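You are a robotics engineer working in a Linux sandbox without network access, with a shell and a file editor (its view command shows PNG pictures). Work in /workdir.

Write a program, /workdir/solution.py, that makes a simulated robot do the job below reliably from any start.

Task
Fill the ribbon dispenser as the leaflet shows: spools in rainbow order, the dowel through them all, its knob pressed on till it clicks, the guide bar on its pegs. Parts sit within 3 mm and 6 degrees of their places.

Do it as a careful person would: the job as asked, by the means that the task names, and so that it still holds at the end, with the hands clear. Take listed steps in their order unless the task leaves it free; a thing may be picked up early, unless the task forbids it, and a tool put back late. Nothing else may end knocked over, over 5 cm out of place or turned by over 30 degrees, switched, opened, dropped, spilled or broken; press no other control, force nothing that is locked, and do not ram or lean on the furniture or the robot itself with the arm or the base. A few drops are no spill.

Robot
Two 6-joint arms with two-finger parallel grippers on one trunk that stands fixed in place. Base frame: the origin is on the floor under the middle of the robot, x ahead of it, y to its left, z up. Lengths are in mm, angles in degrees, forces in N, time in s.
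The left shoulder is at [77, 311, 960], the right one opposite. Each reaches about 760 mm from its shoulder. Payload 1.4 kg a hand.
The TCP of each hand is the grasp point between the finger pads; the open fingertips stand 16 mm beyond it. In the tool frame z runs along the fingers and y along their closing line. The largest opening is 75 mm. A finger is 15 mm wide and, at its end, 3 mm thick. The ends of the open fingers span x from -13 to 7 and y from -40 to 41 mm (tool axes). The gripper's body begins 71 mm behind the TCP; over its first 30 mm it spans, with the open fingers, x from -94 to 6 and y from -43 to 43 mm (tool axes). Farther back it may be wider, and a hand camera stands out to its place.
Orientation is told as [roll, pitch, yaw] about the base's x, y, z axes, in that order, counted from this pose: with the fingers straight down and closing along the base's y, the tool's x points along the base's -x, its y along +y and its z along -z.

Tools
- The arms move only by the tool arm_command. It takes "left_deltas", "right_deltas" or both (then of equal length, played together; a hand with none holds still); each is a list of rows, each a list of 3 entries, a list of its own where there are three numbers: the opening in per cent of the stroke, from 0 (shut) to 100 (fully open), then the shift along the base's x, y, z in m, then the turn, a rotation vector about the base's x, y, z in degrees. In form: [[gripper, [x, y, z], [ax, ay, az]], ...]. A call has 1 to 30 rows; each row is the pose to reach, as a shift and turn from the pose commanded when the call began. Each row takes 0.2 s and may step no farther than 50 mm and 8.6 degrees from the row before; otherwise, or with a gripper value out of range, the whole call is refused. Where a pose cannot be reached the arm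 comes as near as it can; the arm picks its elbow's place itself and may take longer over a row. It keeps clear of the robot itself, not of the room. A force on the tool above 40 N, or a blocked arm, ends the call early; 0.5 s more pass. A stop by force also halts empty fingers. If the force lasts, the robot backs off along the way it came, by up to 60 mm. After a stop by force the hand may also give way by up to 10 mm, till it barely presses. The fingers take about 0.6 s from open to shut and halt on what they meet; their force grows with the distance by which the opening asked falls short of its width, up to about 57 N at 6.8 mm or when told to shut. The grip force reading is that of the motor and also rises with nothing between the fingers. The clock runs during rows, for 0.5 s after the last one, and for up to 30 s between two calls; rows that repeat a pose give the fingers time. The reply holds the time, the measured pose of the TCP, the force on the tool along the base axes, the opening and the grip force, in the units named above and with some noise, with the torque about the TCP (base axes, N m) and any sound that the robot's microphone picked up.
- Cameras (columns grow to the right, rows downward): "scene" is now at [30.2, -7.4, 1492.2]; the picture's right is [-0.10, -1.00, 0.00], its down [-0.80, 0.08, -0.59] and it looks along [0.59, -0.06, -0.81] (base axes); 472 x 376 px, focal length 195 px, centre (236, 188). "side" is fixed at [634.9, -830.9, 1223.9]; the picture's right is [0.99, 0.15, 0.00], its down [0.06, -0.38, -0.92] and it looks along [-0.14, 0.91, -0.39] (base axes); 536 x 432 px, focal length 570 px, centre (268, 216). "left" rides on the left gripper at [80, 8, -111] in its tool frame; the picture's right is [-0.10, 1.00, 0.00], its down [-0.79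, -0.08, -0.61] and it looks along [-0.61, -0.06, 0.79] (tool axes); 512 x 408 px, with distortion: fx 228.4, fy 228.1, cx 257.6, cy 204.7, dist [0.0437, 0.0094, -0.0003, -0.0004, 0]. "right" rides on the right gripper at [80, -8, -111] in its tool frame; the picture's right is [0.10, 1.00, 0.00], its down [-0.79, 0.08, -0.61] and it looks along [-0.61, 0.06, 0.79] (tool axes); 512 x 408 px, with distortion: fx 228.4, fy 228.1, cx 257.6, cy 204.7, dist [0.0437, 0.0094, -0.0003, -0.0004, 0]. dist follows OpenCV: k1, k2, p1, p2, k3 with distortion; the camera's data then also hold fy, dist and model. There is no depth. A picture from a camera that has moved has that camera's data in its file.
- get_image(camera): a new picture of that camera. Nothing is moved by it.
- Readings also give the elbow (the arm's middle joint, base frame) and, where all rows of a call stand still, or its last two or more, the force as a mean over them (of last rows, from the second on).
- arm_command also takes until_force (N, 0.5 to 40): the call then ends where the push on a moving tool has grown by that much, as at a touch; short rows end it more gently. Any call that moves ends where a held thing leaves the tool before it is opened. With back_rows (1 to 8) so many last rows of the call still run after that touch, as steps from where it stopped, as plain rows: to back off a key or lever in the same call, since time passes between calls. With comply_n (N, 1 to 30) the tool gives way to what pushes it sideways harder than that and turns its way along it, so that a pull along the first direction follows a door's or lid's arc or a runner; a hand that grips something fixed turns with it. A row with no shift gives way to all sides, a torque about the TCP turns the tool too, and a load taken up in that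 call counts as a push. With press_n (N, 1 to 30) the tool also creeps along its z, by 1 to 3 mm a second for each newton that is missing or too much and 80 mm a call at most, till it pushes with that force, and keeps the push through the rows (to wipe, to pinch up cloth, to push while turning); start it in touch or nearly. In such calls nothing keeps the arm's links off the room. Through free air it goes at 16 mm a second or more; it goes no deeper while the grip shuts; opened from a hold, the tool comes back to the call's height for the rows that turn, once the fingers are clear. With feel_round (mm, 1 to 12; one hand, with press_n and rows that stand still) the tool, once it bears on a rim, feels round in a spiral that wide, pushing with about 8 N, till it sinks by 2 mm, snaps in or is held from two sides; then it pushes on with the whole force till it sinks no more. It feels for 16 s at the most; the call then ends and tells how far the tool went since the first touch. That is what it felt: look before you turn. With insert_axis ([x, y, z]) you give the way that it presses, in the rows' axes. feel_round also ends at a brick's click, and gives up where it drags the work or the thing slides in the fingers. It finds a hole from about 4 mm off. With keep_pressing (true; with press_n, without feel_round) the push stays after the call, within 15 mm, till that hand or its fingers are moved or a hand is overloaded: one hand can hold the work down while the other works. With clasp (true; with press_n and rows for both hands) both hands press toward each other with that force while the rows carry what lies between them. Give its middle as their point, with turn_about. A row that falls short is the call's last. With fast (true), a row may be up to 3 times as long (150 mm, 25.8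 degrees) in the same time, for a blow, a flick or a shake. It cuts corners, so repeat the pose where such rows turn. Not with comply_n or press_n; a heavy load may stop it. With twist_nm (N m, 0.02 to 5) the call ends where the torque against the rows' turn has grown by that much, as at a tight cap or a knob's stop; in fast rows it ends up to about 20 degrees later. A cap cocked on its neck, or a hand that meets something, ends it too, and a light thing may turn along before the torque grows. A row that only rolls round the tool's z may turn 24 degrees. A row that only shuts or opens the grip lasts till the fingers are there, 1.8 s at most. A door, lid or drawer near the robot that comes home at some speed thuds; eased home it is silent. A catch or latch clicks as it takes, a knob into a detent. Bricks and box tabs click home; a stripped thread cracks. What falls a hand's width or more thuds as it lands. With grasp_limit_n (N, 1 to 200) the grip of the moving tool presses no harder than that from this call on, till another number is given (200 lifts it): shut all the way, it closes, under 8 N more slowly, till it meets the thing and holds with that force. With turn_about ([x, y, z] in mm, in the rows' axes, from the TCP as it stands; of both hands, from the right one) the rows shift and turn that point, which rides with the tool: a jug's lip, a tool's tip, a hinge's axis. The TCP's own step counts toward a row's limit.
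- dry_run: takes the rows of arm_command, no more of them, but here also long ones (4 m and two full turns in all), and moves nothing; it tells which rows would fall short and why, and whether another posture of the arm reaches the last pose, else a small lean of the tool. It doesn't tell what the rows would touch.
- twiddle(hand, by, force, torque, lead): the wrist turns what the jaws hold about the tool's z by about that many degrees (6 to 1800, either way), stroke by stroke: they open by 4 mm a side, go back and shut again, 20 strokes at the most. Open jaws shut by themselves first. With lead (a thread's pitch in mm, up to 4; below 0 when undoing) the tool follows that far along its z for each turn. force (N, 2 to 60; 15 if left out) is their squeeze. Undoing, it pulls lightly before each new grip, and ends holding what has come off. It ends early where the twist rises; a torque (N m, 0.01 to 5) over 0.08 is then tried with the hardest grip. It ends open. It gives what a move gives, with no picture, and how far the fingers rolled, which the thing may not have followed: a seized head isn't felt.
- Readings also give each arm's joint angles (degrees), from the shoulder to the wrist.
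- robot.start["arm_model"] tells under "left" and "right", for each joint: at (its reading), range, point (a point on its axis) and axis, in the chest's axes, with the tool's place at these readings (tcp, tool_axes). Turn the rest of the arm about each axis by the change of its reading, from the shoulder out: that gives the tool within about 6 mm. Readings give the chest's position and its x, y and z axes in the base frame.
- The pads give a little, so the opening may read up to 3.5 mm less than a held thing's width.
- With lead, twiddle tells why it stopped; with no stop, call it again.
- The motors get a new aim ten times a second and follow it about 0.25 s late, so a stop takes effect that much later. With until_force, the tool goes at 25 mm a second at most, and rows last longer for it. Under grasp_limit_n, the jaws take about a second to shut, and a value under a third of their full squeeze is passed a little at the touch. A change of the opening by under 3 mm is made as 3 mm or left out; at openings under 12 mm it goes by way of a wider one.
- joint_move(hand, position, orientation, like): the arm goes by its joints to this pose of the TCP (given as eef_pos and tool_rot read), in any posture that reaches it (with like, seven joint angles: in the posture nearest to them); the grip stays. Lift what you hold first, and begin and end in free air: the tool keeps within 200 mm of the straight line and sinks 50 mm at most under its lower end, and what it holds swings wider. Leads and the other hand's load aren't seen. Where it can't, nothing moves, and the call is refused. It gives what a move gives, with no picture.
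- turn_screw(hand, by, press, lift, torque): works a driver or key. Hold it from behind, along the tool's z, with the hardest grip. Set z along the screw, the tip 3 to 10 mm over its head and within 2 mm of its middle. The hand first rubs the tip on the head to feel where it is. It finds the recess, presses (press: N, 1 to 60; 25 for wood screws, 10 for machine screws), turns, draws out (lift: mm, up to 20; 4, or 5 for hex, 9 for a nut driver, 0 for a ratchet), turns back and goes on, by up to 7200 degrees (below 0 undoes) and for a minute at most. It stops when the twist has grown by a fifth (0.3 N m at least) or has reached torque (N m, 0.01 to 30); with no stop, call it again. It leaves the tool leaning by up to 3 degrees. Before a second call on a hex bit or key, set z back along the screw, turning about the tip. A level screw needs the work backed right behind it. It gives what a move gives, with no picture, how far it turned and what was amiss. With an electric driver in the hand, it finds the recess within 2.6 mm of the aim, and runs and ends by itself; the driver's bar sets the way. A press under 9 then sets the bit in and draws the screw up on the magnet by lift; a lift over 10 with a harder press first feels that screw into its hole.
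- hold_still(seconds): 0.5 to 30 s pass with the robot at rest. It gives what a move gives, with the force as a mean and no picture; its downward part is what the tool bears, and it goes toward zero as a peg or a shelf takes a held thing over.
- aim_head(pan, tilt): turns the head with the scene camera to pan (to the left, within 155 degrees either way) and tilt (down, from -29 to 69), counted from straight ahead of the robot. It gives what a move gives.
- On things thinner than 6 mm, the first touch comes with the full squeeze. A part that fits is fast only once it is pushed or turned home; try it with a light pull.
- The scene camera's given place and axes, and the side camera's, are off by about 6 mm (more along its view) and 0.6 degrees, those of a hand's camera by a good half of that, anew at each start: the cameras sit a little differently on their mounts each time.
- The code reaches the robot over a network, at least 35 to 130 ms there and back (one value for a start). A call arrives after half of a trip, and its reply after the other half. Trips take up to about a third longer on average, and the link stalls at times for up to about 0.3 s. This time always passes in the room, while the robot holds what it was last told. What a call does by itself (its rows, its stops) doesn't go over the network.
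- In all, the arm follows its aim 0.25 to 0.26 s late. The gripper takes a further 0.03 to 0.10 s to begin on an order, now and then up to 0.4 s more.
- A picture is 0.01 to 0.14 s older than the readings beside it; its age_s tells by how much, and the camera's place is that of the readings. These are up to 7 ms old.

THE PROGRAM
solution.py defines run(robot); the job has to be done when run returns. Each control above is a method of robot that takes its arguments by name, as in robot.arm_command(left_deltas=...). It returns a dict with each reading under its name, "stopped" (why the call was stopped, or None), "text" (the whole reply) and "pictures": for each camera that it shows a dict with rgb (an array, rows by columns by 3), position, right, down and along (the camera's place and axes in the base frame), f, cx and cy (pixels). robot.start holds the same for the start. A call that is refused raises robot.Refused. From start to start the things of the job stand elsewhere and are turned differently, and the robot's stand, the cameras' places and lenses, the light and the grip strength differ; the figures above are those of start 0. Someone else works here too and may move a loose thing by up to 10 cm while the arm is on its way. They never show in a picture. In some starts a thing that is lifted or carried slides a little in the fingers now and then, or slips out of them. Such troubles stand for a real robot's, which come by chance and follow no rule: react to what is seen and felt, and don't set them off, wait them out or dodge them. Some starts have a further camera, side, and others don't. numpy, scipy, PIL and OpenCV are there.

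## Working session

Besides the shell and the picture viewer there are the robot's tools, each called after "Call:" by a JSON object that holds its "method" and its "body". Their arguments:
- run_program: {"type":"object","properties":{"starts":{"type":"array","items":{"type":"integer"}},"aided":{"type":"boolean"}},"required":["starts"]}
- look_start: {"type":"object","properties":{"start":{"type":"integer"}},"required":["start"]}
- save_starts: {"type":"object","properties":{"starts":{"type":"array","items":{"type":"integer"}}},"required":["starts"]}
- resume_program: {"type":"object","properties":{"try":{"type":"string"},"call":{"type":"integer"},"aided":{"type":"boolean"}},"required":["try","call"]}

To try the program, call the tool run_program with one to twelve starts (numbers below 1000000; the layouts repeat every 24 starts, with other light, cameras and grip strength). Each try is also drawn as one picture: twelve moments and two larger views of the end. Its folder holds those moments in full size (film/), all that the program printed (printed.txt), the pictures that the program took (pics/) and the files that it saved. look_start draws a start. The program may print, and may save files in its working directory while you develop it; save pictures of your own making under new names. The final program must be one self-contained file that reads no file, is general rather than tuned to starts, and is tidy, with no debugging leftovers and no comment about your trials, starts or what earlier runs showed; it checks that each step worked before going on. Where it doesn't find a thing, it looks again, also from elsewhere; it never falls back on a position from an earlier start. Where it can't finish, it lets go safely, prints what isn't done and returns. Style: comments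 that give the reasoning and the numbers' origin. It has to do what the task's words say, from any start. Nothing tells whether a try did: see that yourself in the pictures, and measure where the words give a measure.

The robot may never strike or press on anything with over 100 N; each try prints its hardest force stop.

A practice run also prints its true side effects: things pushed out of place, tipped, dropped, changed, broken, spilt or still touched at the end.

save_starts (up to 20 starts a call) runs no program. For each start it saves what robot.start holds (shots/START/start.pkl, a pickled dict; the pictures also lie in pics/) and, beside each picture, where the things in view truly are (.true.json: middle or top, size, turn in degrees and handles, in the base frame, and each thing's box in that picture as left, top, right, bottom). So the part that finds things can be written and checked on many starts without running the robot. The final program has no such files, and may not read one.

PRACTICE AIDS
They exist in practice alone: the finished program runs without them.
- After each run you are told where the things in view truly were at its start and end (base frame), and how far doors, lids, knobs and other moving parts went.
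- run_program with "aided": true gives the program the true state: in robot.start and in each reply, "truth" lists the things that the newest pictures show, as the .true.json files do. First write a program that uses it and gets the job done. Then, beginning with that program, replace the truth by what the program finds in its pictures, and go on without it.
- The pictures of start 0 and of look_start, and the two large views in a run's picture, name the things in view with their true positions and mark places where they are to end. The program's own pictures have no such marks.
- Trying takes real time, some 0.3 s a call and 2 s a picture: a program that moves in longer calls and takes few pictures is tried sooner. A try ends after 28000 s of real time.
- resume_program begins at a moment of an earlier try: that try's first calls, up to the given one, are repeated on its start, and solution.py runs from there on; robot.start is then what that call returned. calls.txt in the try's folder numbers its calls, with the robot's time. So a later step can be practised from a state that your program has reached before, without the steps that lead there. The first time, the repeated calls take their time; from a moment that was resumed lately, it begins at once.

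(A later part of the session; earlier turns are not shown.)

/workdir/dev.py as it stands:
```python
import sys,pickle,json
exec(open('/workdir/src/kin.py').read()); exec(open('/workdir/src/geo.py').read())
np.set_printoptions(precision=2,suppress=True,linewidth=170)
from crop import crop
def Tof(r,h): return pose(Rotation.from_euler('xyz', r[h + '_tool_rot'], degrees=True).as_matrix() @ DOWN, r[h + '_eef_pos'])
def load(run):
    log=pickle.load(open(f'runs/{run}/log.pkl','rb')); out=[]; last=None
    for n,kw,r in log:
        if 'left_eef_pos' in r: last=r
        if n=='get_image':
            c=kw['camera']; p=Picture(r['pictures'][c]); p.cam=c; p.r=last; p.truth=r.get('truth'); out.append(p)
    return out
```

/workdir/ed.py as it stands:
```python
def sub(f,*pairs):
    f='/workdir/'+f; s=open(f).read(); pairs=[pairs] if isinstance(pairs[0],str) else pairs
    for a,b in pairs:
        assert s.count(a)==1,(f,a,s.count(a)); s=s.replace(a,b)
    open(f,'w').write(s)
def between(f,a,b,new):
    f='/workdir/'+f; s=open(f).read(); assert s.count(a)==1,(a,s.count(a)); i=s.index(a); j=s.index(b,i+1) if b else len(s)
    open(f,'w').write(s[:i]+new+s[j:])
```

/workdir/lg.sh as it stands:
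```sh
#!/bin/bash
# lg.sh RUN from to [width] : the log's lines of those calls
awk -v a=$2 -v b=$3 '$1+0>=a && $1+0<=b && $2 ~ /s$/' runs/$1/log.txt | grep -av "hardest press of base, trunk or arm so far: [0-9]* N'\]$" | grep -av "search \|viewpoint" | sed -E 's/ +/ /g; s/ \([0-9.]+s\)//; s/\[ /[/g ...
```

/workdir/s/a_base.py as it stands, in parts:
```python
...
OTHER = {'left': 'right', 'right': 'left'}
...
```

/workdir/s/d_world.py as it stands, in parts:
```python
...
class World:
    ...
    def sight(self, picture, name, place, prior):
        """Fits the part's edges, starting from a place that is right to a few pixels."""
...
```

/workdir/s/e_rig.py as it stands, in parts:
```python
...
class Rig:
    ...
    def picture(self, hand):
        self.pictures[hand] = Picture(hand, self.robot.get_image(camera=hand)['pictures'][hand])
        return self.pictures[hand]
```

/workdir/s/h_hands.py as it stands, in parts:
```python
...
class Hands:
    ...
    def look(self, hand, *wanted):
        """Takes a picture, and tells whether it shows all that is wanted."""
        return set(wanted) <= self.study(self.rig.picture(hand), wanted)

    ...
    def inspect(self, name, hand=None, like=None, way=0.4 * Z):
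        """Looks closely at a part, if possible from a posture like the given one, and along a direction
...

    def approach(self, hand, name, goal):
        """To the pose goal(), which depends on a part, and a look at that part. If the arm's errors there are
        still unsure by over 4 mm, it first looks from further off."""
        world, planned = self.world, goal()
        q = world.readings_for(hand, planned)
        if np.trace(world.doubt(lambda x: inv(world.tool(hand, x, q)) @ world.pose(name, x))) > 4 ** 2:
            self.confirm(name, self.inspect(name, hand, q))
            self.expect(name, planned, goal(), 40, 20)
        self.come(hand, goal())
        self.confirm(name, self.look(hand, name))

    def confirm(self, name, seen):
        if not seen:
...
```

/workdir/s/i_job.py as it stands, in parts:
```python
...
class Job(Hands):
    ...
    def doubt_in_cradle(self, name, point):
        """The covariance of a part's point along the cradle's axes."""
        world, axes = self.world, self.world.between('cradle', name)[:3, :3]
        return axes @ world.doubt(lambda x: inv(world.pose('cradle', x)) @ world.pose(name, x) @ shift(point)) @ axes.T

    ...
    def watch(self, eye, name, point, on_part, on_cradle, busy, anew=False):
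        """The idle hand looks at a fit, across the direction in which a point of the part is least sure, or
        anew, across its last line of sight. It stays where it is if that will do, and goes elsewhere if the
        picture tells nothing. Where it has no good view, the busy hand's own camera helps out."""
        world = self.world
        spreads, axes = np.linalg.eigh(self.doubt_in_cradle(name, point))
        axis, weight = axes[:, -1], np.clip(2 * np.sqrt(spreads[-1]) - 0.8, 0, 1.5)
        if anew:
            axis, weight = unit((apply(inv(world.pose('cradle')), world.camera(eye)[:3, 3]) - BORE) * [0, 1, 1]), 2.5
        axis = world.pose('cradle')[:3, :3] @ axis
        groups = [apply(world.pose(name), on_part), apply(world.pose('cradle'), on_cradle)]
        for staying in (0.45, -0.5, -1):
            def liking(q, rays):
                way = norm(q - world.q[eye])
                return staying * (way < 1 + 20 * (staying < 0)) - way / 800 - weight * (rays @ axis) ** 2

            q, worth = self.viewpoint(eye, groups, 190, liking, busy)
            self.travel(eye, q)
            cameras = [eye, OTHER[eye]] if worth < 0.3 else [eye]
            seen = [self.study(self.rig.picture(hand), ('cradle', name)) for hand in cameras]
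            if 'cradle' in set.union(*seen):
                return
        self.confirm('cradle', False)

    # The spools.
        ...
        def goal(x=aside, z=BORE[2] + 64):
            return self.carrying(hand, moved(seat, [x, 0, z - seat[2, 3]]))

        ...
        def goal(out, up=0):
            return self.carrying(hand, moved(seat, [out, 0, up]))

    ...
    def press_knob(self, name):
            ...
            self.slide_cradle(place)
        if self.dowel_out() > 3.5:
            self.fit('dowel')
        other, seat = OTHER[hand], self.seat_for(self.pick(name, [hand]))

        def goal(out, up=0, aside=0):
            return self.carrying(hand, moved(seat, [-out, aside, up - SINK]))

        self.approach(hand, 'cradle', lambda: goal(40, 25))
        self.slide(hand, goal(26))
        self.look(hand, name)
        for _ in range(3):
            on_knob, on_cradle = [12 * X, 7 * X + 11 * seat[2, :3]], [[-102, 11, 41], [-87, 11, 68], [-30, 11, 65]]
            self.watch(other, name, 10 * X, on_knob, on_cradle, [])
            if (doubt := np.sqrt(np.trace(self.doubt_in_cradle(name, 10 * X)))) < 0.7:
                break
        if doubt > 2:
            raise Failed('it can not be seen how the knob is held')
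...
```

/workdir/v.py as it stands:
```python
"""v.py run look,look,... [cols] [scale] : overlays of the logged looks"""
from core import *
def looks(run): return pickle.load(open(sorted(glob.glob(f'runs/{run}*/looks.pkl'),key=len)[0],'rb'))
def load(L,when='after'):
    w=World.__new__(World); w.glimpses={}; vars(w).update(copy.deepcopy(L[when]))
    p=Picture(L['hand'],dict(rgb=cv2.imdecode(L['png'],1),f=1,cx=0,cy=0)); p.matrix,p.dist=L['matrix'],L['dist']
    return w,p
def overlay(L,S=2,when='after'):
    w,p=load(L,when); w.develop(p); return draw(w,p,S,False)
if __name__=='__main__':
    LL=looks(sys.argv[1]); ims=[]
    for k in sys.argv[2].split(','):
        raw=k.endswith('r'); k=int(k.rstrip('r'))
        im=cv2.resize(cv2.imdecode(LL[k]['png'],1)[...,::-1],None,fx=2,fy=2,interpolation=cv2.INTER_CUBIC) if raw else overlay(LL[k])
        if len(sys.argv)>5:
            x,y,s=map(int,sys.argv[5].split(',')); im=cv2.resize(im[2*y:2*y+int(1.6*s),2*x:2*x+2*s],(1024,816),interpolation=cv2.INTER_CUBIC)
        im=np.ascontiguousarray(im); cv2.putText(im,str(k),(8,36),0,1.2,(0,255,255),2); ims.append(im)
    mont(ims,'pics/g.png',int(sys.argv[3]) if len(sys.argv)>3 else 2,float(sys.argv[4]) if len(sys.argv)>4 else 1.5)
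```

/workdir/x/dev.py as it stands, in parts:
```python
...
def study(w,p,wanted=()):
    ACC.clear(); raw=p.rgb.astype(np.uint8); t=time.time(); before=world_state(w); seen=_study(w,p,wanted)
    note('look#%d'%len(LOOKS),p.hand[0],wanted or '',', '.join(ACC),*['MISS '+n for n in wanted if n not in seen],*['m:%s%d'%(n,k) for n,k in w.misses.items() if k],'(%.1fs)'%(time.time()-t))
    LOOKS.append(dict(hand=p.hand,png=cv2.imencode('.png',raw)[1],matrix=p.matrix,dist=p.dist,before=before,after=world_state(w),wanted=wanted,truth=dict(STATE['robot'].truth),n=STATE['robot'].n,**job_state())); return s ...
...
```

View /workdir/pics/g.png

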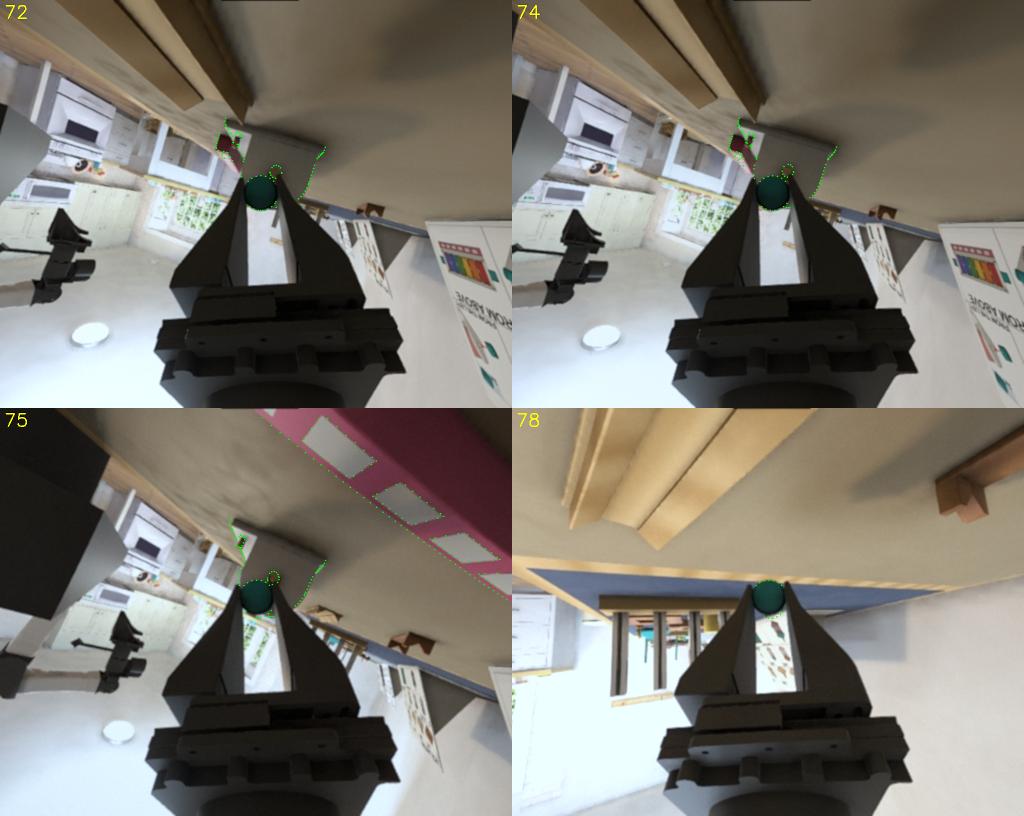

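```bash
cd /workdir; for r in runs/02[124]_*; do echo -n "$r "; grep -a "seat_for knob" $r/log.txt | sed -E 's/ +/ /g' | sed -E 's/.*seat_for knob held (\[[^]]*\]) axis (\[[^]]*\]).*/\2/' | tr '\n' ' '; echo -n " | "; grep -ac "hook " $r/log.txt | tr '\n' ' '; grep -a "^knob:" $r/printed.txt | cut -c7-40 | tr '\n' ';'; echo; done; tail -5 /tmp/f18.txt | cut -c1-200
```

```text
runs/021_start55 [ 0.68 -0. 0.74]  | 2 
runs/021_start64 [0.77 0. 0.64]  | 2 the fingers have no room at the kn;
runs/021_start72 [ 0.77 -0. 0.64]  | 2 
runs/021_start74 [ 0.64 -0. 0.76]  | 2 
runs/021_start75 [0.74 0. 0.67]  | 5 
runs/021_start80 [0.71 0. 0.7 ]  | 2 
runs/021_start84 [ 0.77 -0. 0.64]  | 2 the fingers have no room at the kn;the fingers have no room at the kn;the fingers have no room at the kn;the fingers have no room at the kn;
runs/021_start85 [ 0.64 -0. 0.77]  | 2 the knob was not seen where it was;
runs/021_start86 [-0.65 -0. 0.76]  | 2 
runs/021_start89 [0.74 0. 0.68]  | 2 
runs/021_start90 [ 0.77 -0. 0.64] [-0.71 0. 0.71] [-0.71 -0. 0.71]  | 2 the fingers have no room at the do;the fingers have no room at the do;
runs/021_start92 [-0.64 -0. 0.77]  | 2 
runs/022_start100 [ 0.71 -0. 0.71]  | 2 
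runs/022_start101 [-0.65 0. 0.76]  | 2 
runs/022_start102 [ 0.68 -0. 0.73]  | 2 
runs/022_start103 [ 0.68 -0. 0.74]  | 1 the knob was not seen where it was;
runs/022_start104 [0.68 0. 0.74]  | 2 
runs/022_start105 [-0.64 0. 0.77]  | 2 
runs/022_start106 [-0.64 -0. 0.77]  | 2 
runs/022_start107 [0.67 0. 0.74]  | 2 
runs/022_start108 [ 0.77 -0. 0.64]  | 8 the left hand was stopped (row 6 (;
runs/022_start109 [0.64 0. 0.77]  | 2 
runs/022_start110  | 0 no grasp serves to put the knob in;no grasp serves to put the knob in;no grasp serves to put the knob in;no grasp serves to put the knob in;no grasp serves to put the knob in;no grasp serves to put the knob in;no grasp serves to put the knob in;no grasp serves to put the knob in;given up;
runs/022_start111 [-0.64 0. 0.77]  | 2 
runs/024_start110 [0.74 0. 0.67]  | 2 
runs/024_start112 [0.77 0. 0.63]  | 4 the knob does not go home;no place to put the knob down;no place to put the knob down;no place to put the knob down;no place to put the knob down;no place to put the knob down;no place to put the knob down;no place to put the knob down;given up;
runs/024_start113 [ 0.74 -0. 0.68]  | 2 
runs/024_start114  | 0 the hands can not reach both ends ;the hands can not reach both ends ;the hands can not reach both ends ;the hands can not reach both ends ;the hands can not reach both ends ;the hands can not reach both ends ;the hands can not reach both ends ;the hands can not reach both ends ;given up;
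runs/024_start115 [0.64 0. 0.77]  | 2 the fingers shut to 0 mm on the kn;the knob was not seen where it was;
runs/024_start116 [0.74 0. 0.67]  | 2 
runs/024_start117 [ 0.71 -0. 0.71]  | 2 
runs/024_start118 [0.64 0. 0.77]  | 2 
runs/024_start119 [-0.62 0. 0.79] [-0.63 0. 0.78] [0.74 0. 0.67]  | 2 the cradle was not seen where it w;the cradle was not seen where it w;
runs/024_start120 [ 0.68 -0. 0.74]  | 2 
runs/024_start121 [0.74 0. 0.68]  | 2 the knob lies otherwise than plann;
runs/024_start122 [-0.64 0. 0.77] [-0.76 -0. 0.64]  | 2 the cradle was not seen where it w;
```

```bash
cd /workdir; ./lg.sh 024_start121 112 240 190 | grep -av "slide\|set_grip\|park" | head -110
```

```text
113 287s close_on right dowel 22 0
113 287s approach right dowel
113 287s inspect dowel right
116 293s look#36 r ('dowel',) dow 0.88/92
118 296s look#37 r ('dowel',) dow 0.92/125
120 298s look#38 r ('dowel',) dow 0.93/115
123 304s seat_for dowel held [-6.3 0. 6.9] axis [1. -0. 0.] seat [102. 11. 37.]
124 304s look#39 r ('dowel',) dow 0.97/78
126 308s look#40 r ('dowel',) dow 1.00/80
129 315s look#41 l ('cradle', 'dowel') cra 0.86/70, bar 0.87/46 MISS dowel
129 315s watch dowel out 229.6 org [1.6 29.7] tip [2.7 28. ] sd [2.01 2.87 4.45] cradle [493.8 171.9] TRUE [229.5 2.7 29.8]
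131 319s look#42 r ('dowel',) dow 1.00/79
132 319s look#43 l ('cradle', 'dowel') cra 0.87/71, bar 0.89/46 MISS dowel
132 319s watch dowel out 206.1 org [-0.2 0.5] tip [2.1 -1.9] sd [2.15 2.91 4.39] cradle [493.8 171.9] TRUE [207.4 1.3 0.8]
133 319s look#44 r ('dowel',) dow 1.00/81
134 319s look#45 l ('cradle', 'dowel') cra 0.89/71, bar 0.87/47 MISS dowel
134 319s watch dowel out 206.0 org [-0.3 0.3] tip [2.9 -3.6] sd [2.14 2.83 4.17] cradle [493.9 171.8] TRUE [207.4 1.3 0.8]
135 319s look#46 r ('dowel',) dow 1.00/82
136 319s look#47 l ('cradle', 'dowel') cra 0.89/70, bar 0.85/47 MISS dowel
136 319s watch dowel out 205.9 org [-0.3 0.2] tip [3.5 -4.9] sd [2.13 2.76 4.01] cradle [494. 171.7] TRUE [207.4 1.3 0.8]
138 333s shake r dq [0.01 0.12 -0.09 0.18 0.02 -0.14] [-0.3 -0.2 -0.8]
139 336s shake r dq [0. 0.05 -0.17 0.15 -0.06 -0.01] [0.3 0.4 0.1]
141 338s look#48 l ('cradle', 'dowel') cra 0.87/69, bar 0.85/46 MISS dowel
141 338s watch dowel out 193.7 org [-1.2 -1. ] tip [1.1 -2. ] sd [2.22 2.77 4. ] cradle [494.1 171.8] TRUE [195.3 1.1 1.8]
143 343s look#49 r ('dowel',) dow 1.00/80
144 343s look#50 l ('cradle', 'dowel') cra 0.90/68, bar 0.87/46 MISS dowel
144 343s watch dowel out 206.9 org [-0.1 -0.8] tip [1. -2.3] sd [2.22 3.1 4.68] cradle [494.2 171.8] TRUE [209.3 0.1 0.8]
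145 343s look#51 r ('dowel',) dow 1.00/82
146 343s look#52 l ('cradle', 'dowel') cra 0.86/69, bar 0.87/46 MISS dowel
146 343s watch dowel out 206.9 org [0. -0.8] tip [1.5 -3.2] sd [2.21 2.98 4.4 ] cradle [494.2 171.8] TRUE [209.3 0.1 0.8]
147 343s look#53 r ('dowel',) dow 1.00/83
148 343s look#54 l ('cradle', 'dowel') cra 0.87/68, bar 0.87/45 MISS dowel
148 343s watch dowel out 206.9 org [0. -0.9] tip [1.8 -3.8] sd [2.2 2.91 4.22] cradle [494.3 171.8] TRUE [209.4 1.1 0.8]
150 360s rub r stroke [0. -2. 6.7] (0, 1.8, -1.8) dowel at [193.3 0.4 2.4] TRUE [196.2 -0.9 5.8]
152 362s look#55 l ('cradle', 'dowel') cra 0.89/71, bar 0.87/46 MISS dowel
152 362s watch dowel out 194.1 org [-1.8 -0.5] tip [-1.8 -0.5] sd [2.2 2.13 2.46] cradle [494.8 173.2] TRUE [196.3 0.1 2.8]
154 366s look#56 r ('dowel',) dow 1.00/82
155 366s look#57 l ('cradle', 'dowel') cra 0.90/69, bar 0.85/47 MISS dowel
155 366s watch dowel out 206.4 org [-1. -1.3] tip [-0.5 -2.3] sd [2.2 3.06 4.63] cradle [494.9 173. ] TRUE [208.2 -0.8 1.8]
156 366s look#58 r ('dowel',) dow 1.00/82
157 366s look#59 l ('cradle', 'dowel') cra 0.87/70, bar 0.87/45 MISS dowel
157 366s watch dowel out 206.4 org [-1. -1.3] tip [-0.3 -2.5] sd [2.19 2.94 4.35] cradle [495. 172.9] TRUE [208.2 -0.8 1.8]
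158 366s look#60 r ('dowel',) dow 1.00/83
159 366s look#61 l ('cradle', 'dowel') cra 0.87/71, bar 0.83/48 MISS dowel
159 366s watch dowel out 206.4 org [-1.1 -1.3] tip [-0.2 -2.9] sd [2.19 2.87 4.18] cradle [495. 172.9] TRUE [208.2 -0.8 1.8]
161 383s rub r stroke [0. -6.7 -2.2] (0, 1.8, -1.8) dowel at [194.1 -1.8 1.7] TRUE [196.3 -4.4 4.8]
163 385s look#62 l ('cradle', 'dowel') cra 0.88/69, bar 0.85/48 MISS dowel
163 385s watch dowel out 194.1 org [-0.9 -0.5] tip [1.2 -2.1] sd [2.18 2.76 3.97] cradle [495.1 173.8] TRUE [196.5 -2.4 2.8]
165 389s look#63 r ('dowel',) dow 1.00/84
166 389s look#64 l ('cradle', 'dowel') cra 0.85/72, bar 0.87/47 MISS dowel
166 389s watch dowel out 206.9 org [-0.3 -1.8] tip [0.2 -2.7] sd [2.19 3.07 4.61] cradle [495.2 173.7] TRUE [208.5 -3.5 1.8]
167 389s look#65 r ('dowel',) dow 1.00/83
168 389s look#66 l ('cradle', 'dowel') cra 0.86/72, bar 0.88/48 MISS dowel
168 389s watch dowel out 206.9 org [-0.4 -1.8] tip [-0.1 -2.2] sd [2.18 2.95 4.34] cradle [495.2 173.6] TRUE [208.5 -3.5 1.8]
169 389s look#67 r ('dowel',) dow 1.00/82
170 389s look#68 l ('cradle', 'dowel') cra 0.88/72, bar 0.88/48 MISS dowel
170 389s watch dowel out 206.9 org [-0.6 -1.8] tip [0. -2.5] sd [2.17 2.89 4.17] cradle [495.2 173.5] TRUE [208.5 -3.5 1.8]
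172 406s rub r stroke [0. 2.3 -6.6] (0, 1.8, -1.8) dowel at [193.8 -2. 0.6] TRUE [197.3 -4.5 4.8]
174 407s look#69 l ('cradle', 'dowel') cra 0.90/73, bar 0.88/48 MISS dowel
174 407s watch dowel out 193.7 org [-4. -0.6] tip [-4. -0.6] sd [2.18 2.11 2.44] cradle [495.6 175.3] TRUE [195.4 -3.4 3.8]
174 407s PRINT dowel: the tip did not find the hole
174 407s seat_for dowel held [-7.5 0.1 9.4] axis [1. -0.01 -0.07] seat [102. 11. 37.]
175 407s look#70 r ('dowel',) dow 1.00/84
178 413s look#71 r ('dowel',) dow 1.00/83
179 413s look#72 l ('cradle', 'dowel') cra 0.86/73, bar 0.88/48 MISS dowel
179 413s watch dowel out 228.2 org [-0.9 30.2] tip [-1.3 32.3] sd [2.02 2.75 3.99] cradle [495.6 175.2] TRUE [230.6 -2.4 35.8]
181 418s look#73 r ('dowel',) dow 1.00/83
182 418s look#74 l ('cradle', 'dowel') cra 0.90/72, bar 0.85/47 MISS dowel
182 418s watch dowel out 205.8 org [-0.4 0.8] tip [-0.8 0.8] sd [2.05 2.74 3.93] cradle [495.6 175.2] TRUE [208.6 -1.5 4.8]
183 418s look#75 r ('dowel',) dow 1.00/82
184 418s look#76 l ('cradle', 'dowel') cra 0.86/73, bar 0.85/47 MISS dowel
184 418s watch dowel out 205.8 org [-0.5 0.8] tip [-0.9 1. ] sd [2.05 2.69 3.81] cradle [495.7 175.1] TRUE [208.6 -1.5 4.8]
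185 418s look#77 r ('dowel',) dow 1.00/82
186 418s look#78 l ('cradle', 'dowel') cra 0.86/73, bar 0.83/47 MISS dowel
186 418s watch dowel out 205.8 org [-0.6 0.8] tip [-0.9 0.9] sd [2.05 2.66 3.72] cradle [495.7 175.1] TRUE [208.6 -1.5 4.8]
189 430s look#79 l ('cradle', 'dowel') cra 0.89/73, bar 0.87/47 MISS dowel
189 430s watch dowel out 193.6 org [-1.2 -0.6] tip [0.1 -2.1] sd [2.15 2.63 3.7 ] cradle [495.7 175.1] TRUE [196.6 -1.4 2.8]
191 433s look#80 r ('dowel',) dow 1.00/81
192 433s look#81 l ('cradle', 'dowel') cra 0.90/72, bar 0.83/47 MISS dowel
192 433s watch dowel out 207.0 org [-0.4 -0.7] tip [-0.4 -1.5] sd [2.16 2.99 4.48] cradle [495.8 175.1] TRUE [208.6 -1.5 2.8]
193 433s look#82 r ('dowel',) dow 1.00/81
194 433s look#83 l ('cradle', 'dowel') cra 0.89/72, bar 0.87/47 MISS dowel
194 433s watch dowel out 207.1 org [-0.4 -0.7] tip [-0.3 -1.6] sd [2.15 2.88 4.23] cradle [495.8 175.1] TRUE [208.6 -1.5 2.8]
195 433s look#84 r ('dowel',) dow 1.00/82
196 433s look#85 l ('cradle', 'dowel') cra 0.90/72, bar 0.85/48 MISS dowel
196 433s watch dowel out 207.1 org [-0.5 -0.6] tip [-0.3 -1.7] sd [2.15 2.83 4.08] cradle [495.8 175. ] TRUE [208.6 -1.5 2.8]
198 449s rub r stroke [0. -2.4 6.6] (0, 1.8, -1.8) dowel at [193.5 -0.9 2.4] TRUE [195.6 -1.4 5.8]
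200 450s look#86 l ('cradle', 'dowel') cra 0.88/69, bar 0.88/49 MISS dowel
200 450s watch dowel out 193.7 org [-1.6 -0.2] tip [-1.6 -0.2] sd [2.15 2.07 2.4 ] cradle [495.9 176.1] TRUE [196.7 -0.5 3.8]
202 455s look#87 r ('dowel',) dow 1.00/82
203 455s look#88 l ('cradle', 'dowel') cra 0.87/68, bar 0.86/50 MISS dowel
203 455s watch dowel out 207.1 org [-0.6 -1.3] tip [0.1 -1.5] sd [2.16 3.01 4.53] cradle [495.9 176.1] TRUE [208.7 -0.5 2.8]
204 455s look#89 r ('dowel',) dow 1.00/81
205 455s look#90 l ('cradle', 'dowel') cra 0.87/68, bar 0.88/49 MISS dowel
205 455s watch dowel out 207.1 org [-0.6 -1.3] tip [0. -1.1] sd [2.15 2.9 4.26] cradle [495.9 176.1] TRUE [208.7 -0.5 2.8]
206 455s look#91 r ('dowel',) dow 1.00/82
207 455s look#92 l ('cradle', 'dowel') cra 0.87/70, bar 0.88/49 MISS dowel
207 455s watch dowel out 207.1 org [-0.6 -1.3] tip [-0.1 -1. ] sd [2.14 2.84 4.1 ] cradle [495.9 176.1] TRUE [208.7 -0.5 2.8]
209 471s rub r stroke [0. -6.5 -2.5] (0, 1.8, -1.8) dowel at [194. -3. -0.4] TRUE [195.5 -2.4 3.8]
211 473s look#93 l ('cradle', 'dowel') cra 0.87/71, bar 0.90/48 MISS dowel
211 473s watch dowel out 193.7 org [-1.8 -1. ] tip [-0.4 -3. ] sd [2.16 2.69 3.88] cradle [496.1 176.6] TRUE [195.7 -0.4 1.8]
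213 477s look#94 r ('dowel',) dow 1.00/81
214 477s look#95 l ('cradle', 'dowel') cra 0.87/69, bar 0.89/47 MISS dowel
214 477s watch dowel out 206.7 org [0.1 -1. ] tip [0.3 -0.6] sd [2.15 3. 4.53] cradle [496.1 176.6] TRUE [207.8 0.6 2.8]
215 477s look#96 r ('dowel',) dow 1.00/82
216 477s look#97 l ('cradle', 'dowel') cra 0.86/70, bar 0.89/47 MISS dowel
216 477s watch dowel out 206.7 org [0.1 -1. ] tip [0.3 -0.9] sd [2.14 2.89 4.26] cradle [496.1 176.6] TRUE [207.8 0.6 2.8]
217 477s look#98 r ('dowel',) dow 1.00/82
218 477s look#99 l ('cradle', 'dowel') cra 0.87/69, bar 0.88/48 MISS dowel
218 477s watch dowel out 206.7 org [0.2 -1. ] tip [0.4 -1. ] sd [2.13 2.82 4.09] cradle [496.1 176.6] TRUE [207.8 0.6 2.8]
```

```bash
cd /workdir; export OMP_NUM_THREADS=1; ./lg.sh 024_start121 222 262 190 | grep -av "slide\|set_grip" | head -50; python3 v.py 024_start121 41,43,43r,42 2 1 && echo ok
```

```text
222 496s look#100 l ('cradle', 'dowel') cra 0.88/67, bar 0.91/46 MISS dowel
222 496s watch dowel out 193.9 org [-1.2 -1.2] tip [-1.2 -1.2] sd [2.14 2.07 2.39] cradle [496.4 178.1] TRUE [196.7 -0.5 2.8]
222 496s PRINT dowel: the tip did not find the hole
222 496s park left
223 502s park left
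223 502s set_down right
225 505s look#101 r ('dowel',) dow 1.00/81
225 505s park left
228 515s look#102 r ('dowel',) dow 1.00/83
230 519s let_go right 28.6
233 523s look#103 r ('dowel',) dow 0.92/118
233 523s fetch dowel
233 523s park left
233 523s close_on right dowel 22 0
233 523s approach right dowel
235 529s look#104 r ('dowel',) dow 0.89/125
237 531s look#105 r ('dowel',) dow 0.90/109
240 537s seat_for dowel held [-9. 0. 7.5] axis [1. -0. 0.] seat [102. 11. 37.]
241 537s look#106 r ('dowel',) dow 1.00/77
243 542s look#107 r ('dowel',) dow 1.00/78
246 548s look#108 l ('cradle', 'dowel') cra 0.90/110, dow 0.53/17
246 548s watch dowel out 230.5 org [2.2 33.9] tip [0.5 35.4] sd [1.6 0.67 1.4 ] cradle [496.5 179.5] TRUE [231.1 2.6 31.8]
248 552s look#109 r ('dowel',) dow 1.00/76
251 559s look#110 l ('cradle', 'dowel') cra 0.90/184, bar 0.95/122, dow 0.96/113, kno 0.95/20
251 559s watch dowel out 207.2 org [-1.2 -2.2] tip [-2.1 -1.1] sd [0.48 0.71 0.64] cradle [497.1 179.9] TRUE [207.7 -0.4 -3.2]
252 559s look#111 r ('dowel',) dow 1.00/76
253 559s look#112 l ('cradle', 'dowel') cra 0.91/192, bar 0.95/124, dow 0.94/112, kno 0.92/25
253 559s watch dowel out 207.0 org [-1. -2.5] tip [-2.1 -1.2] sd [0.38 0.7 0.61] cradle [497.1 179.9] TRUE [207.7 -0.4 -3.2]
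254 559s look#113 r ('dowel',) dow 1.00/76
255 559s look#114 l ('cradle', 'dowel') cra 0.91/194, bar 0.96/123, dow 0.95/112, kno 0.88/25
255 559s watch dowel out 206.7 org [-0.8 -2.8] tip [-2.3 -1.2] sd [0.32 0.7 0.6 ] cradle [497.2 179.9] TRUE [206.7 -0.3 -3.2]
257 572s shake r dq [-0.08 0.05 0.03 -0.05 -0.02 -0.14] [0.2 -0.7 -0.4]
260 578s look#115 l ('cradle', 'dowel') cra 0.75/28, dow 0.67/72
260 578s watch dowel out 189.0 org [0.8 -0.7] tip [0.8 -0.7] sd [0.96 0.8 0.67] cradle [497.1 180.5] TRUE [189.8 1.2 -1.2]
262 592s work_in r dowel at [177.3 -2.2 0.2] TRUE [176.8 1.3 -1.2]
ok
```

View /workdir/pics/g.png

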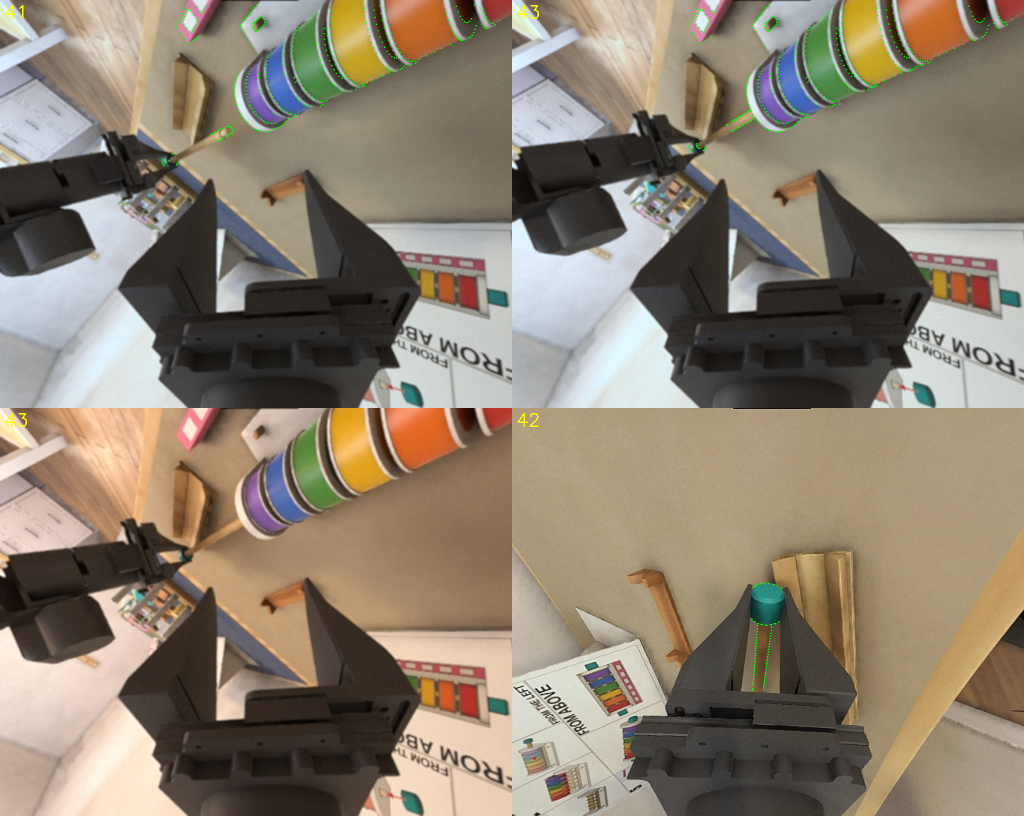

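```bash
cd /workdir; grep -an "stuck" runs/024_start11[27]/log.txt runs/024_start122/log.txt runs/02[12]_*/log.txt | cut -c1-140; tail -5 /tmp/f18.txt | cut -c1-200
```

```text
runs/024_start112/log.txt:247:180   411s PRINT dowel: the dowel is stuck 37 mm short
runs/024_start117/log.txt:216:171   421s PRINT dowel: the dowel is stuck 31 mm short
runs/024_start122/log.txt:247:184   456s PRINT dowel: the dowel is stuck 2 mm short
```

```bash
cd /workdir; ./lg.sh 024_start112 150 205 170 | grep -av "set_grip\|park"; echo; ./lg.sh 024_start117 155 195 170 | grep -av "set_grip\|park"; cat /tmp/f18.txt | wc; ps aux | grep fake | head -3
```

```text
150 346s look#49 r ('cradle', 'dowel') cra 0.89/84, bar 0.90/82, dow 0.89/85
150 346s watch dowel out 126.3 org [-0.5 -0.2] tip [-0.5 -0.2] sd [0.46 0.88 0.56] cradle [382.8 400.8] TRUE [126. 0.1 -1.2]
151 350s slide l err [-0.2 0.4 0.7] 0.2° F [0.9 -0.4 -0.6]
152 350s look#50 r ('cradle', 'dowel') cra 0.85/82, bar 0.93/83, dow 0.93/80
152 350s watch dowel out 108.6 org [-0.2 0.7] tip [-0.2 0.7] sd [0.42 0.81 0.5 ] cradle [382.6 400.2] TRUE [108.9 0.3 -0.2]
152 350s let_go left 18.5
155 356s look#51 l ('dowel',) cra 0.79/101, dow 0.75/32
155 356s grip_dowel [(<<run_path>.Grasps object at 0x7fbfa6550690>, [(array([[1. , 0. , 0. , -102.02],
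156 362s close_on left dowel 22 0
156 362s approach left dowel
156 362s inspect dowel left
159 368s look#52 l ('dowel',) dow 0.88/48
162 371s look#53 l ('dowel',) dow 0.93/91 !16
163 374s slide l err [-1.8 0.6 -1.5] 0.5° F [-0.6 0.2 0.5]
164 374s look#54 l ('dowel',) dow 0.91/93
165 376s slide l err [-1.1 1.9 -0.1] 0.3° F [-1.5 0.1 0.6]
167 377s look#55 l ('cradle',) dow 0.89/75 MISS cradle
168 381s slide l err [0.8 1.6 -1. ] 0.4° F [1.8 -0.6 -1.4]
171 388s look#56 r ('cradle', 'dowel') cra 0.88/118, bar 0.87/63, dow 1.00/36
171 388s watch dowel out 74.7 org [3.8 -0.6] tip [3.8 -0.6] sd [1.12 1.09 0.77] cradle [382.9 401.7] TRUE [71.6 0.6 -0.2]
172 393s slide l err [1.3 -1.5 -1.9] 0.6° F [1. -1.1 -0.2]
174 395s look#57 r ('cradle', 'dowel') cra 0.87/134, bar 0.96/96 !16, dow 0.78/37
174 395s watch dowel out 43.8 org [4.6 -1.1] tip [4.6 -1.1] sd [0.54 0.85 0.59] cradle [366.8 405.6] TRUE [41.1 -0.1 -0.2]
176 405s work_in l dowel at [35. -1.7 -1.6] TRUE [32.9 -1.1 0.8]
177 405s look#58 r ('cradle', 'dowel') cra 0.87/141, bar 0.91/97, dow 0.81/31
177 405s watch dowel out 37.3 org [1.9 0.2] tip [1.9 0.2] sd [0.76 1.3 1.21] cradle [365.6 405.7] TRUE [33.8 -0.8 0.8]
177 405s let_go left 30.6
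180 411s look#59 l ('dowel',) cra 0.91/86, dow 0.76/59 !19
180 411s PRINT dowel: the dowel is stuck 37 mm short
183 422s grip_dowel [(<<run_path>.Grasps object at 0x7fbfa6550690>, [(array([[1. , 0. , 0. , -30.74],
183 422s close_on left dowel 22 0
183 422s approach left dowel
185 426s look#60 l ('dowel',) cra 1.00/79, dow 0.85/61
186 429s slide l err [-0.1 0.1 -0.3] 0.2° F [0.5 0.3 0.5]
187 429s look#61 l ('dowel',) cra 0.97/79, dow 0.84/67
188 432s slide l err [0.2 0.4 -0.3] 0.2° F [-0.3 0.4 -0.2]
190 433s look#62 l ('cradle',) cra 0.99/81, dow 0.82/50
191 436s slide l err [1. -0.2 -1.2] 0.3° F [0.8 -0.8 -0.6]
195 445s look#63 r ('cradle', 'dowel') cra 0.92/142, bar 0.93/126, dow 1.00/21, kno 1.00/11
195 445s watch dowel out 28.1 org [1.4 -0.3] tip [1.4 -0.3] sd [0.39 0.56 0.63] cradle [362.8 406.5] TRUE [28.5 -0.7 -0.2]
196 449s slide l err [2.1 0.4 -0.6] 0.2° F [1.2 -1. -0.5]
198 452s look#64 r ('cradle', 'dowel') cra 0.96/128, bar 0.87/167, dow 0.93/15
198 452s watch dowel out 16.8 org [2. -0.5] tip [2. -0.5] sd [0.38 0.56 0.48] cradle [363. 406.1] TRUE [17.3 0.4 -0.2]
200 465s work_in l dowel at [2.7 0.1 0.4] TRUE [2.5 0.1 -0.2]
201 465s look#65 r ('cradle', 'dowel') cra 0.93/117, bar 0.85/166 MISS dowel
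201 465s watch dowel out 2.2 org [0.7 -1.5] tip [0.7 -1.5] sd [0.63 0.66 0.6 ] cradle [363.5 406.3] TRUE [2.5 0.1 -0.2]
202 469s slide l err [1.4 0.7 -0.9] 0.2° F [0.8 0.1 0.9]
203 469s look#66 r ('cradle', 'dowel') cra 0.94/118, bar 0.85/168 MISS dowel
203 469s watch dowel out -0.0 org [0.9 -0.8] tip [0.9 -0.8] sd [0.67 0.62 0.55] cradle [363.6 406.6] TRUE [0.2 0.3 -0.2]
203 469s let_go left 30.7

157 386s look#48 l ('cradle', 'dowel') cra 0.89/165, bar 0.85/195, dow 0.98/41, kno 1.00/14
157 386s watch dowel out 126.7 org [-0.2 0.3] tip [-0.2 0.3] sd [0.9 0.56 0.67] cradle [542.5 88.9] TRUE [127. 1. -0.2]
158 391s slide r err [0.4 -0.9 0. ] 0.3° F [-0.4 -0.5 0.1]
160 394s look#49 l ('cradle', 'dowel') cra 0.86/162, bar 0.83/179 MISS dowel
161 394s look#50 r ('cradle', 'dowel') dow 0.96/51 MISS cradle
161 394s watch dowel out 75.8 org [0.4 -0.4] tip [0.4 -0.4] sd [0.95 0.76 0.83] cradle [542.6 89.4] TRUE [76. 1. -0.2]
162 399s slide r err [-0.4 -3.8 1. ] 0.7° F [-1. -2.4 0.4]
164 403s look#51 l ('cradle', 'dowel') cra 0.53/143, bar 0.59/96 MISS dowel
165 403s look#52 r ('cradle', 'dowel') bar 0.86/57, dow 0.96/27 MISS cradle
165 403s watch dowel out 30.9 org [0.1 0.9] tip [0.1 0.9] sd [0.6 0.69 0.61] cradle [542. 90.1] TRUE [30.2 -0.6 -0.2]
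167 414s work_in r dowel at [26.7 1.2 -1.2] TRUE [31.2 0.4 -0.2]
168 414s look#53 l ('cradle', 'dowel') cra 0.58/146, bar 0.51/91 MISS dowel
168 414s watch dowel out 30.4 org [-0.8 1. ] tip [-0.8 1. ] sd [0.85 0.75 0.91] cradle [542.7 93.8] TRUE [31.2 0.4 -0.2]
168 414s let_go right 30.7
171 421s look#54 r ('dowel',) cra 0.97/37, bar 0.73/22, dow 0.95/42
171 421s PRINT dowel: the dowel is stuck 31 mm short
171 421s grip_dowel [(<<run_path>.Grasps object at 0x7fd98c79c690>, [(array([[1. , 0. , 0. , -0.78],
173 428s close_on right dowel 22 0
173 428s approach right dowel
177 436s look#55 r ('dowel',) cra 0.91/65 !20, bar 0.96/84, dow 0.83/60
177 436s let_go right 44
179 440s PRINT dowel: the dowel lies otherwise than planned
180 444s grip_dowel [(<<run_path>.Grasps object at 0x7fd98c79c690>, [(array([[1. , 0. , 0. , -0.89],
180 444s close_on right dowel 22 0
180 444s approach right dowel
180 444s inspect dowel right
182 450s look#56 r ('dowel',) cra 0.71/28, bar 0.99/68, dow 0.94/53
185 454s look#57 r ('dowel',) cra 0.86/73, bar 0.99/73, dow 0.94/65 !19
186 457s slide r err [2.5 1.3 3.3] 0.7° F [0.9 -0.1 0. ]
187 457s look#58 r ('dowel',) cra 0.87/77, bar 0.97/77, dow 0.92/64
188 460s slide r err [-1.8 -0.2 0.1] 0.3° F [-1.1 -0.4 -0.2]
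190 461s look#59 r ('cradle',) cra 0.82/77, bar 0.97/73, dow 0.86/49
191 464s slide r err [-1. -2.4 -1. ] 0.7° F [-1.4 -0.2 0.3]
193 468s look#60 l ('cradle', 'dowel') cra 0.89/152, bar 0.87/135, dow 0.56/27, kno 1.00/15
193 468s watch dowel out 27.7 org [0.7 -0.6] tip [0.7 -0.6] sd [0.53 0.52 0.68] cradle [542.3 92. ] TRUE [27. 1. -1.2]
194 472s slide r err [-1.7 -4.1 -0.6] 0.4° F [-0.2 -1.2 -0.6]
195 472s look#61 l ('cradle', 'dowel') cra 0.93/152, bar 0.87/138, dow 0.53/32, kno 1.00/16
195 472s watch dowel out 22.1 org [0.6 -0.4] tip [0.6 -0.4] sd [0.42 0.45 0.6 ] cradle [541.9 94.9] TRUE [21.8 0.5 -1.2]
      0       0       0
agent    13181  0.0  0.0   7696  3264 ?        S    23:42   0:00 timeout 560 python3 fake.py 18 x/all3.py
agent    13727  0.0  0.0   4320  2648 ?        S    23:44   0:00 grep fake
```

```bash
cd /workdir; cat > /tmp/e.py <<'E'
from ed import *
sub('s/i_job.py', """        for staying in (0.45, -0.5, -1):
""", """        for staying in (-0.3 if anew else 0.45, -0.5, -1):
""")
sub('s/i_job.py', """            seen = [self.study(self.rig.picture(hand), ('cradle', name)) for hand in cameras]
            if 'cradle' in set.union(*seen):
                return
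        self.confirm('cradle', False)
""", """            seen = set.union(*(self.study(self.rig.picture(hand), ('cradle', name)) for hand in cameras))
            if 'cradle' in seen and (name in seen or np.trace(self.doubt_in_cradle(name, point)) < 3 ** 2):
                return
        self.confirm('cradle', 'cradle' in seen)
""")
sub('s/i_job.py', """        anew, across its last line of sight. It stays where it is if that will do, and goes elsewhere if the
        picture tells nothing. Where it has no good view, the busy hand's own camera helps out.\"\"\"""",
"""        anew, across its last line of sight. It stays where it is if that will do, and goes elsewhere if the
        picture leaves the fit unsure. Where it has no good view, the busy hand's own camera helps out.\"\"\"""")
sub('s/h_hands.py', """    def approach(self, hand, name, goal):
        \"\"\"To the pose goal(), which depends on a part, and a look at that part. If the arm's errors there are
        still unsure by over 4 mm, it first looks from further off.\"\"\"""", """    def approach(self, hand, name, goal, helped=False):
        \"\"\"To the pose goal(), which depends on a part, and a look at that part, if need be with the other hand's
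        help. If the arm's errors there are still unsure by over 4 mm, it first looks from further off.\"\"\"""")
sub('s/h_hands.py', """        self.confirm(name, self.look(hand, name))

    def confirm""", """        self.confirm(name, self.look(hand, name) or helped and self.inspect(name, OTHER[hand]))

    def confirm""")
sub('s/i_job.py', """        self.approach(hand, 'cradle', lambda: goal(40, 25))
""", """        self.approach(hand, 'cradle', lambda: goal(40, 25), helped=True)  # its own camera may hang low
""")
E
python3 - < /tmp/e.py; grep -n "approach\|'watch'" x/dev.py | cut -c1-200; awk 'length>120' s/*.py; sleep 100; cat /tmp/f18.txt | tail -70 | cut -c1-150
```

```text
52:for n in 'search inspect approach close_on let_go fetch park set_down slide_cradle grip_dowel squeeze'.split(): traced(Job,n)
91:traced(Job,'watch',fitstate)
--- layout 18
dowel [1.1 0. ] at 158s
knob: the fingers shut to 21 mm on the cradle
knob: the fingers shut to 21 mm on the cradle
knob: the fingers shut to 21 mm on the cradle
knob: the fingers shut to 21 mm on the cradle
(hand, q + self.joint_errors(hand, q, self.way[hand], x))
                                ~~~~~~~^^^^^^^^^^^^^^^^^^^^^^^^^^^^^^^^^^^^^^^^^^^^^^^^^^^^^^^^^
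  File "/workdir/s/a_base.py", line 143, in tool_at
    return links(hand, q)[..., 5, :, :] @ at_zero
           ~~~~~^^^^^^^^^
  File "/workdir/s/a_base.py", line 133, in links
    def links(hand, q):
    
  File "/workdir/fake.py", line 61, in alarm
    def alarm(*a): raise TimeoutError()
                   ^^^^^^^^^^^^^^^^^^^^
TimeoutError

sim 283s real 200s calls 128 wall 226
```

```bash
cd /workdir; sed -n 41,90p fake.py | cut -c1-240
```

```text
World.study=fstudy
World.try_knob=lambda w,p,lie:(w.fork(),float(abs(w.pose('knob')[:3,0]@lie[:3,0]-1)<0.02))
_press=Rig.press
def fpress(s,pushes):
    s.robot.click=max(norm(f[2]).max() for f in pushes.values())>10; _press(s,{h:(p[0],p[1],0*p[2]) for h,p in pushes.items()})
    _e=[leeway(p[0]+s.effort(h,*p)).min() for h,p in pushes.items()]
    if min(_e)<0: print('press leeway',np.round(_e,1),[s.world.load(h) for h in pushes])
Rig.press=fpress
src=open('x/dev.py').read(); exec(src[src.index('def traced'):src.index('def run(robot)')]); exec(src[src.index('def fitstate'):])
WALLS=pickle.load(open('walls.pkl','rb')); _cmd=Rig.command
def fcmd(s,aims,ways):
    u,o=WALLS[STATE['n']%100]
    for h,T in aims.items():
        g=gripper_balls(s.world.opening[h]); d=min((apply(T,g[:,:3])@u-o-g[:,3]).min(),(arm_balls(h,joints_at(h,T))[:,2:]@u-o-45).min())
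        if s.robot.n>3: STATE['wall']=min(STATE['wall'],d)
    return _cmd(s,aims,ways)
Rig.command=fcmd
def checkpoint(job,tag): note('CHECKPOINT',tag)
RESUME=None
import signal
def alarm(*a): raise TimeoutError()
signal.signal(signal.SIGALRM,alarm)
if len(sys.argv)>2: exec(open(sys.argv[2]).read())
for n in eval(sys.argv[1]+',') if ',' in sys.argv[1] or sys.argv[1].isdigit() else eval(sys.argv[1]):
    robot=Fake(n); STATE.update(n=n,wall=999); STATE['robot']=robot; LOG.clear(); job=Job(robot); robot.job=job; w0,_=layout_world(n); w=job.world; t0=time.time()
    for k in w0.parts: w.put(k,'table',w0.pose(k),spread(0.5,0.5)); job.room.admit(k)
    w.bedded=set(w0.bedded)
    for k in STEPS[:int(os.environ.get('DONE',0))]: w.put(k,'cradle',w.pose('cradle')@HOMES[k],spread(.5,.5))
    _print('--- layout',n)
    signal.alarm(int(os.environ.get('T',200)))
    try: experiment(job,robot)
    except Exception: print(traceback.format_exc()[-500:])
    signal.alarm(0)
    _print('sim %.0fs real %.0fs calls %d wall %.0f'%(robot.clock,time.time()-t0,robot.n,STATE['wall']),flush=True); open(f'/tmp/fake{n}.txt','w').write('\n'.join(LOG)+'\n')
```

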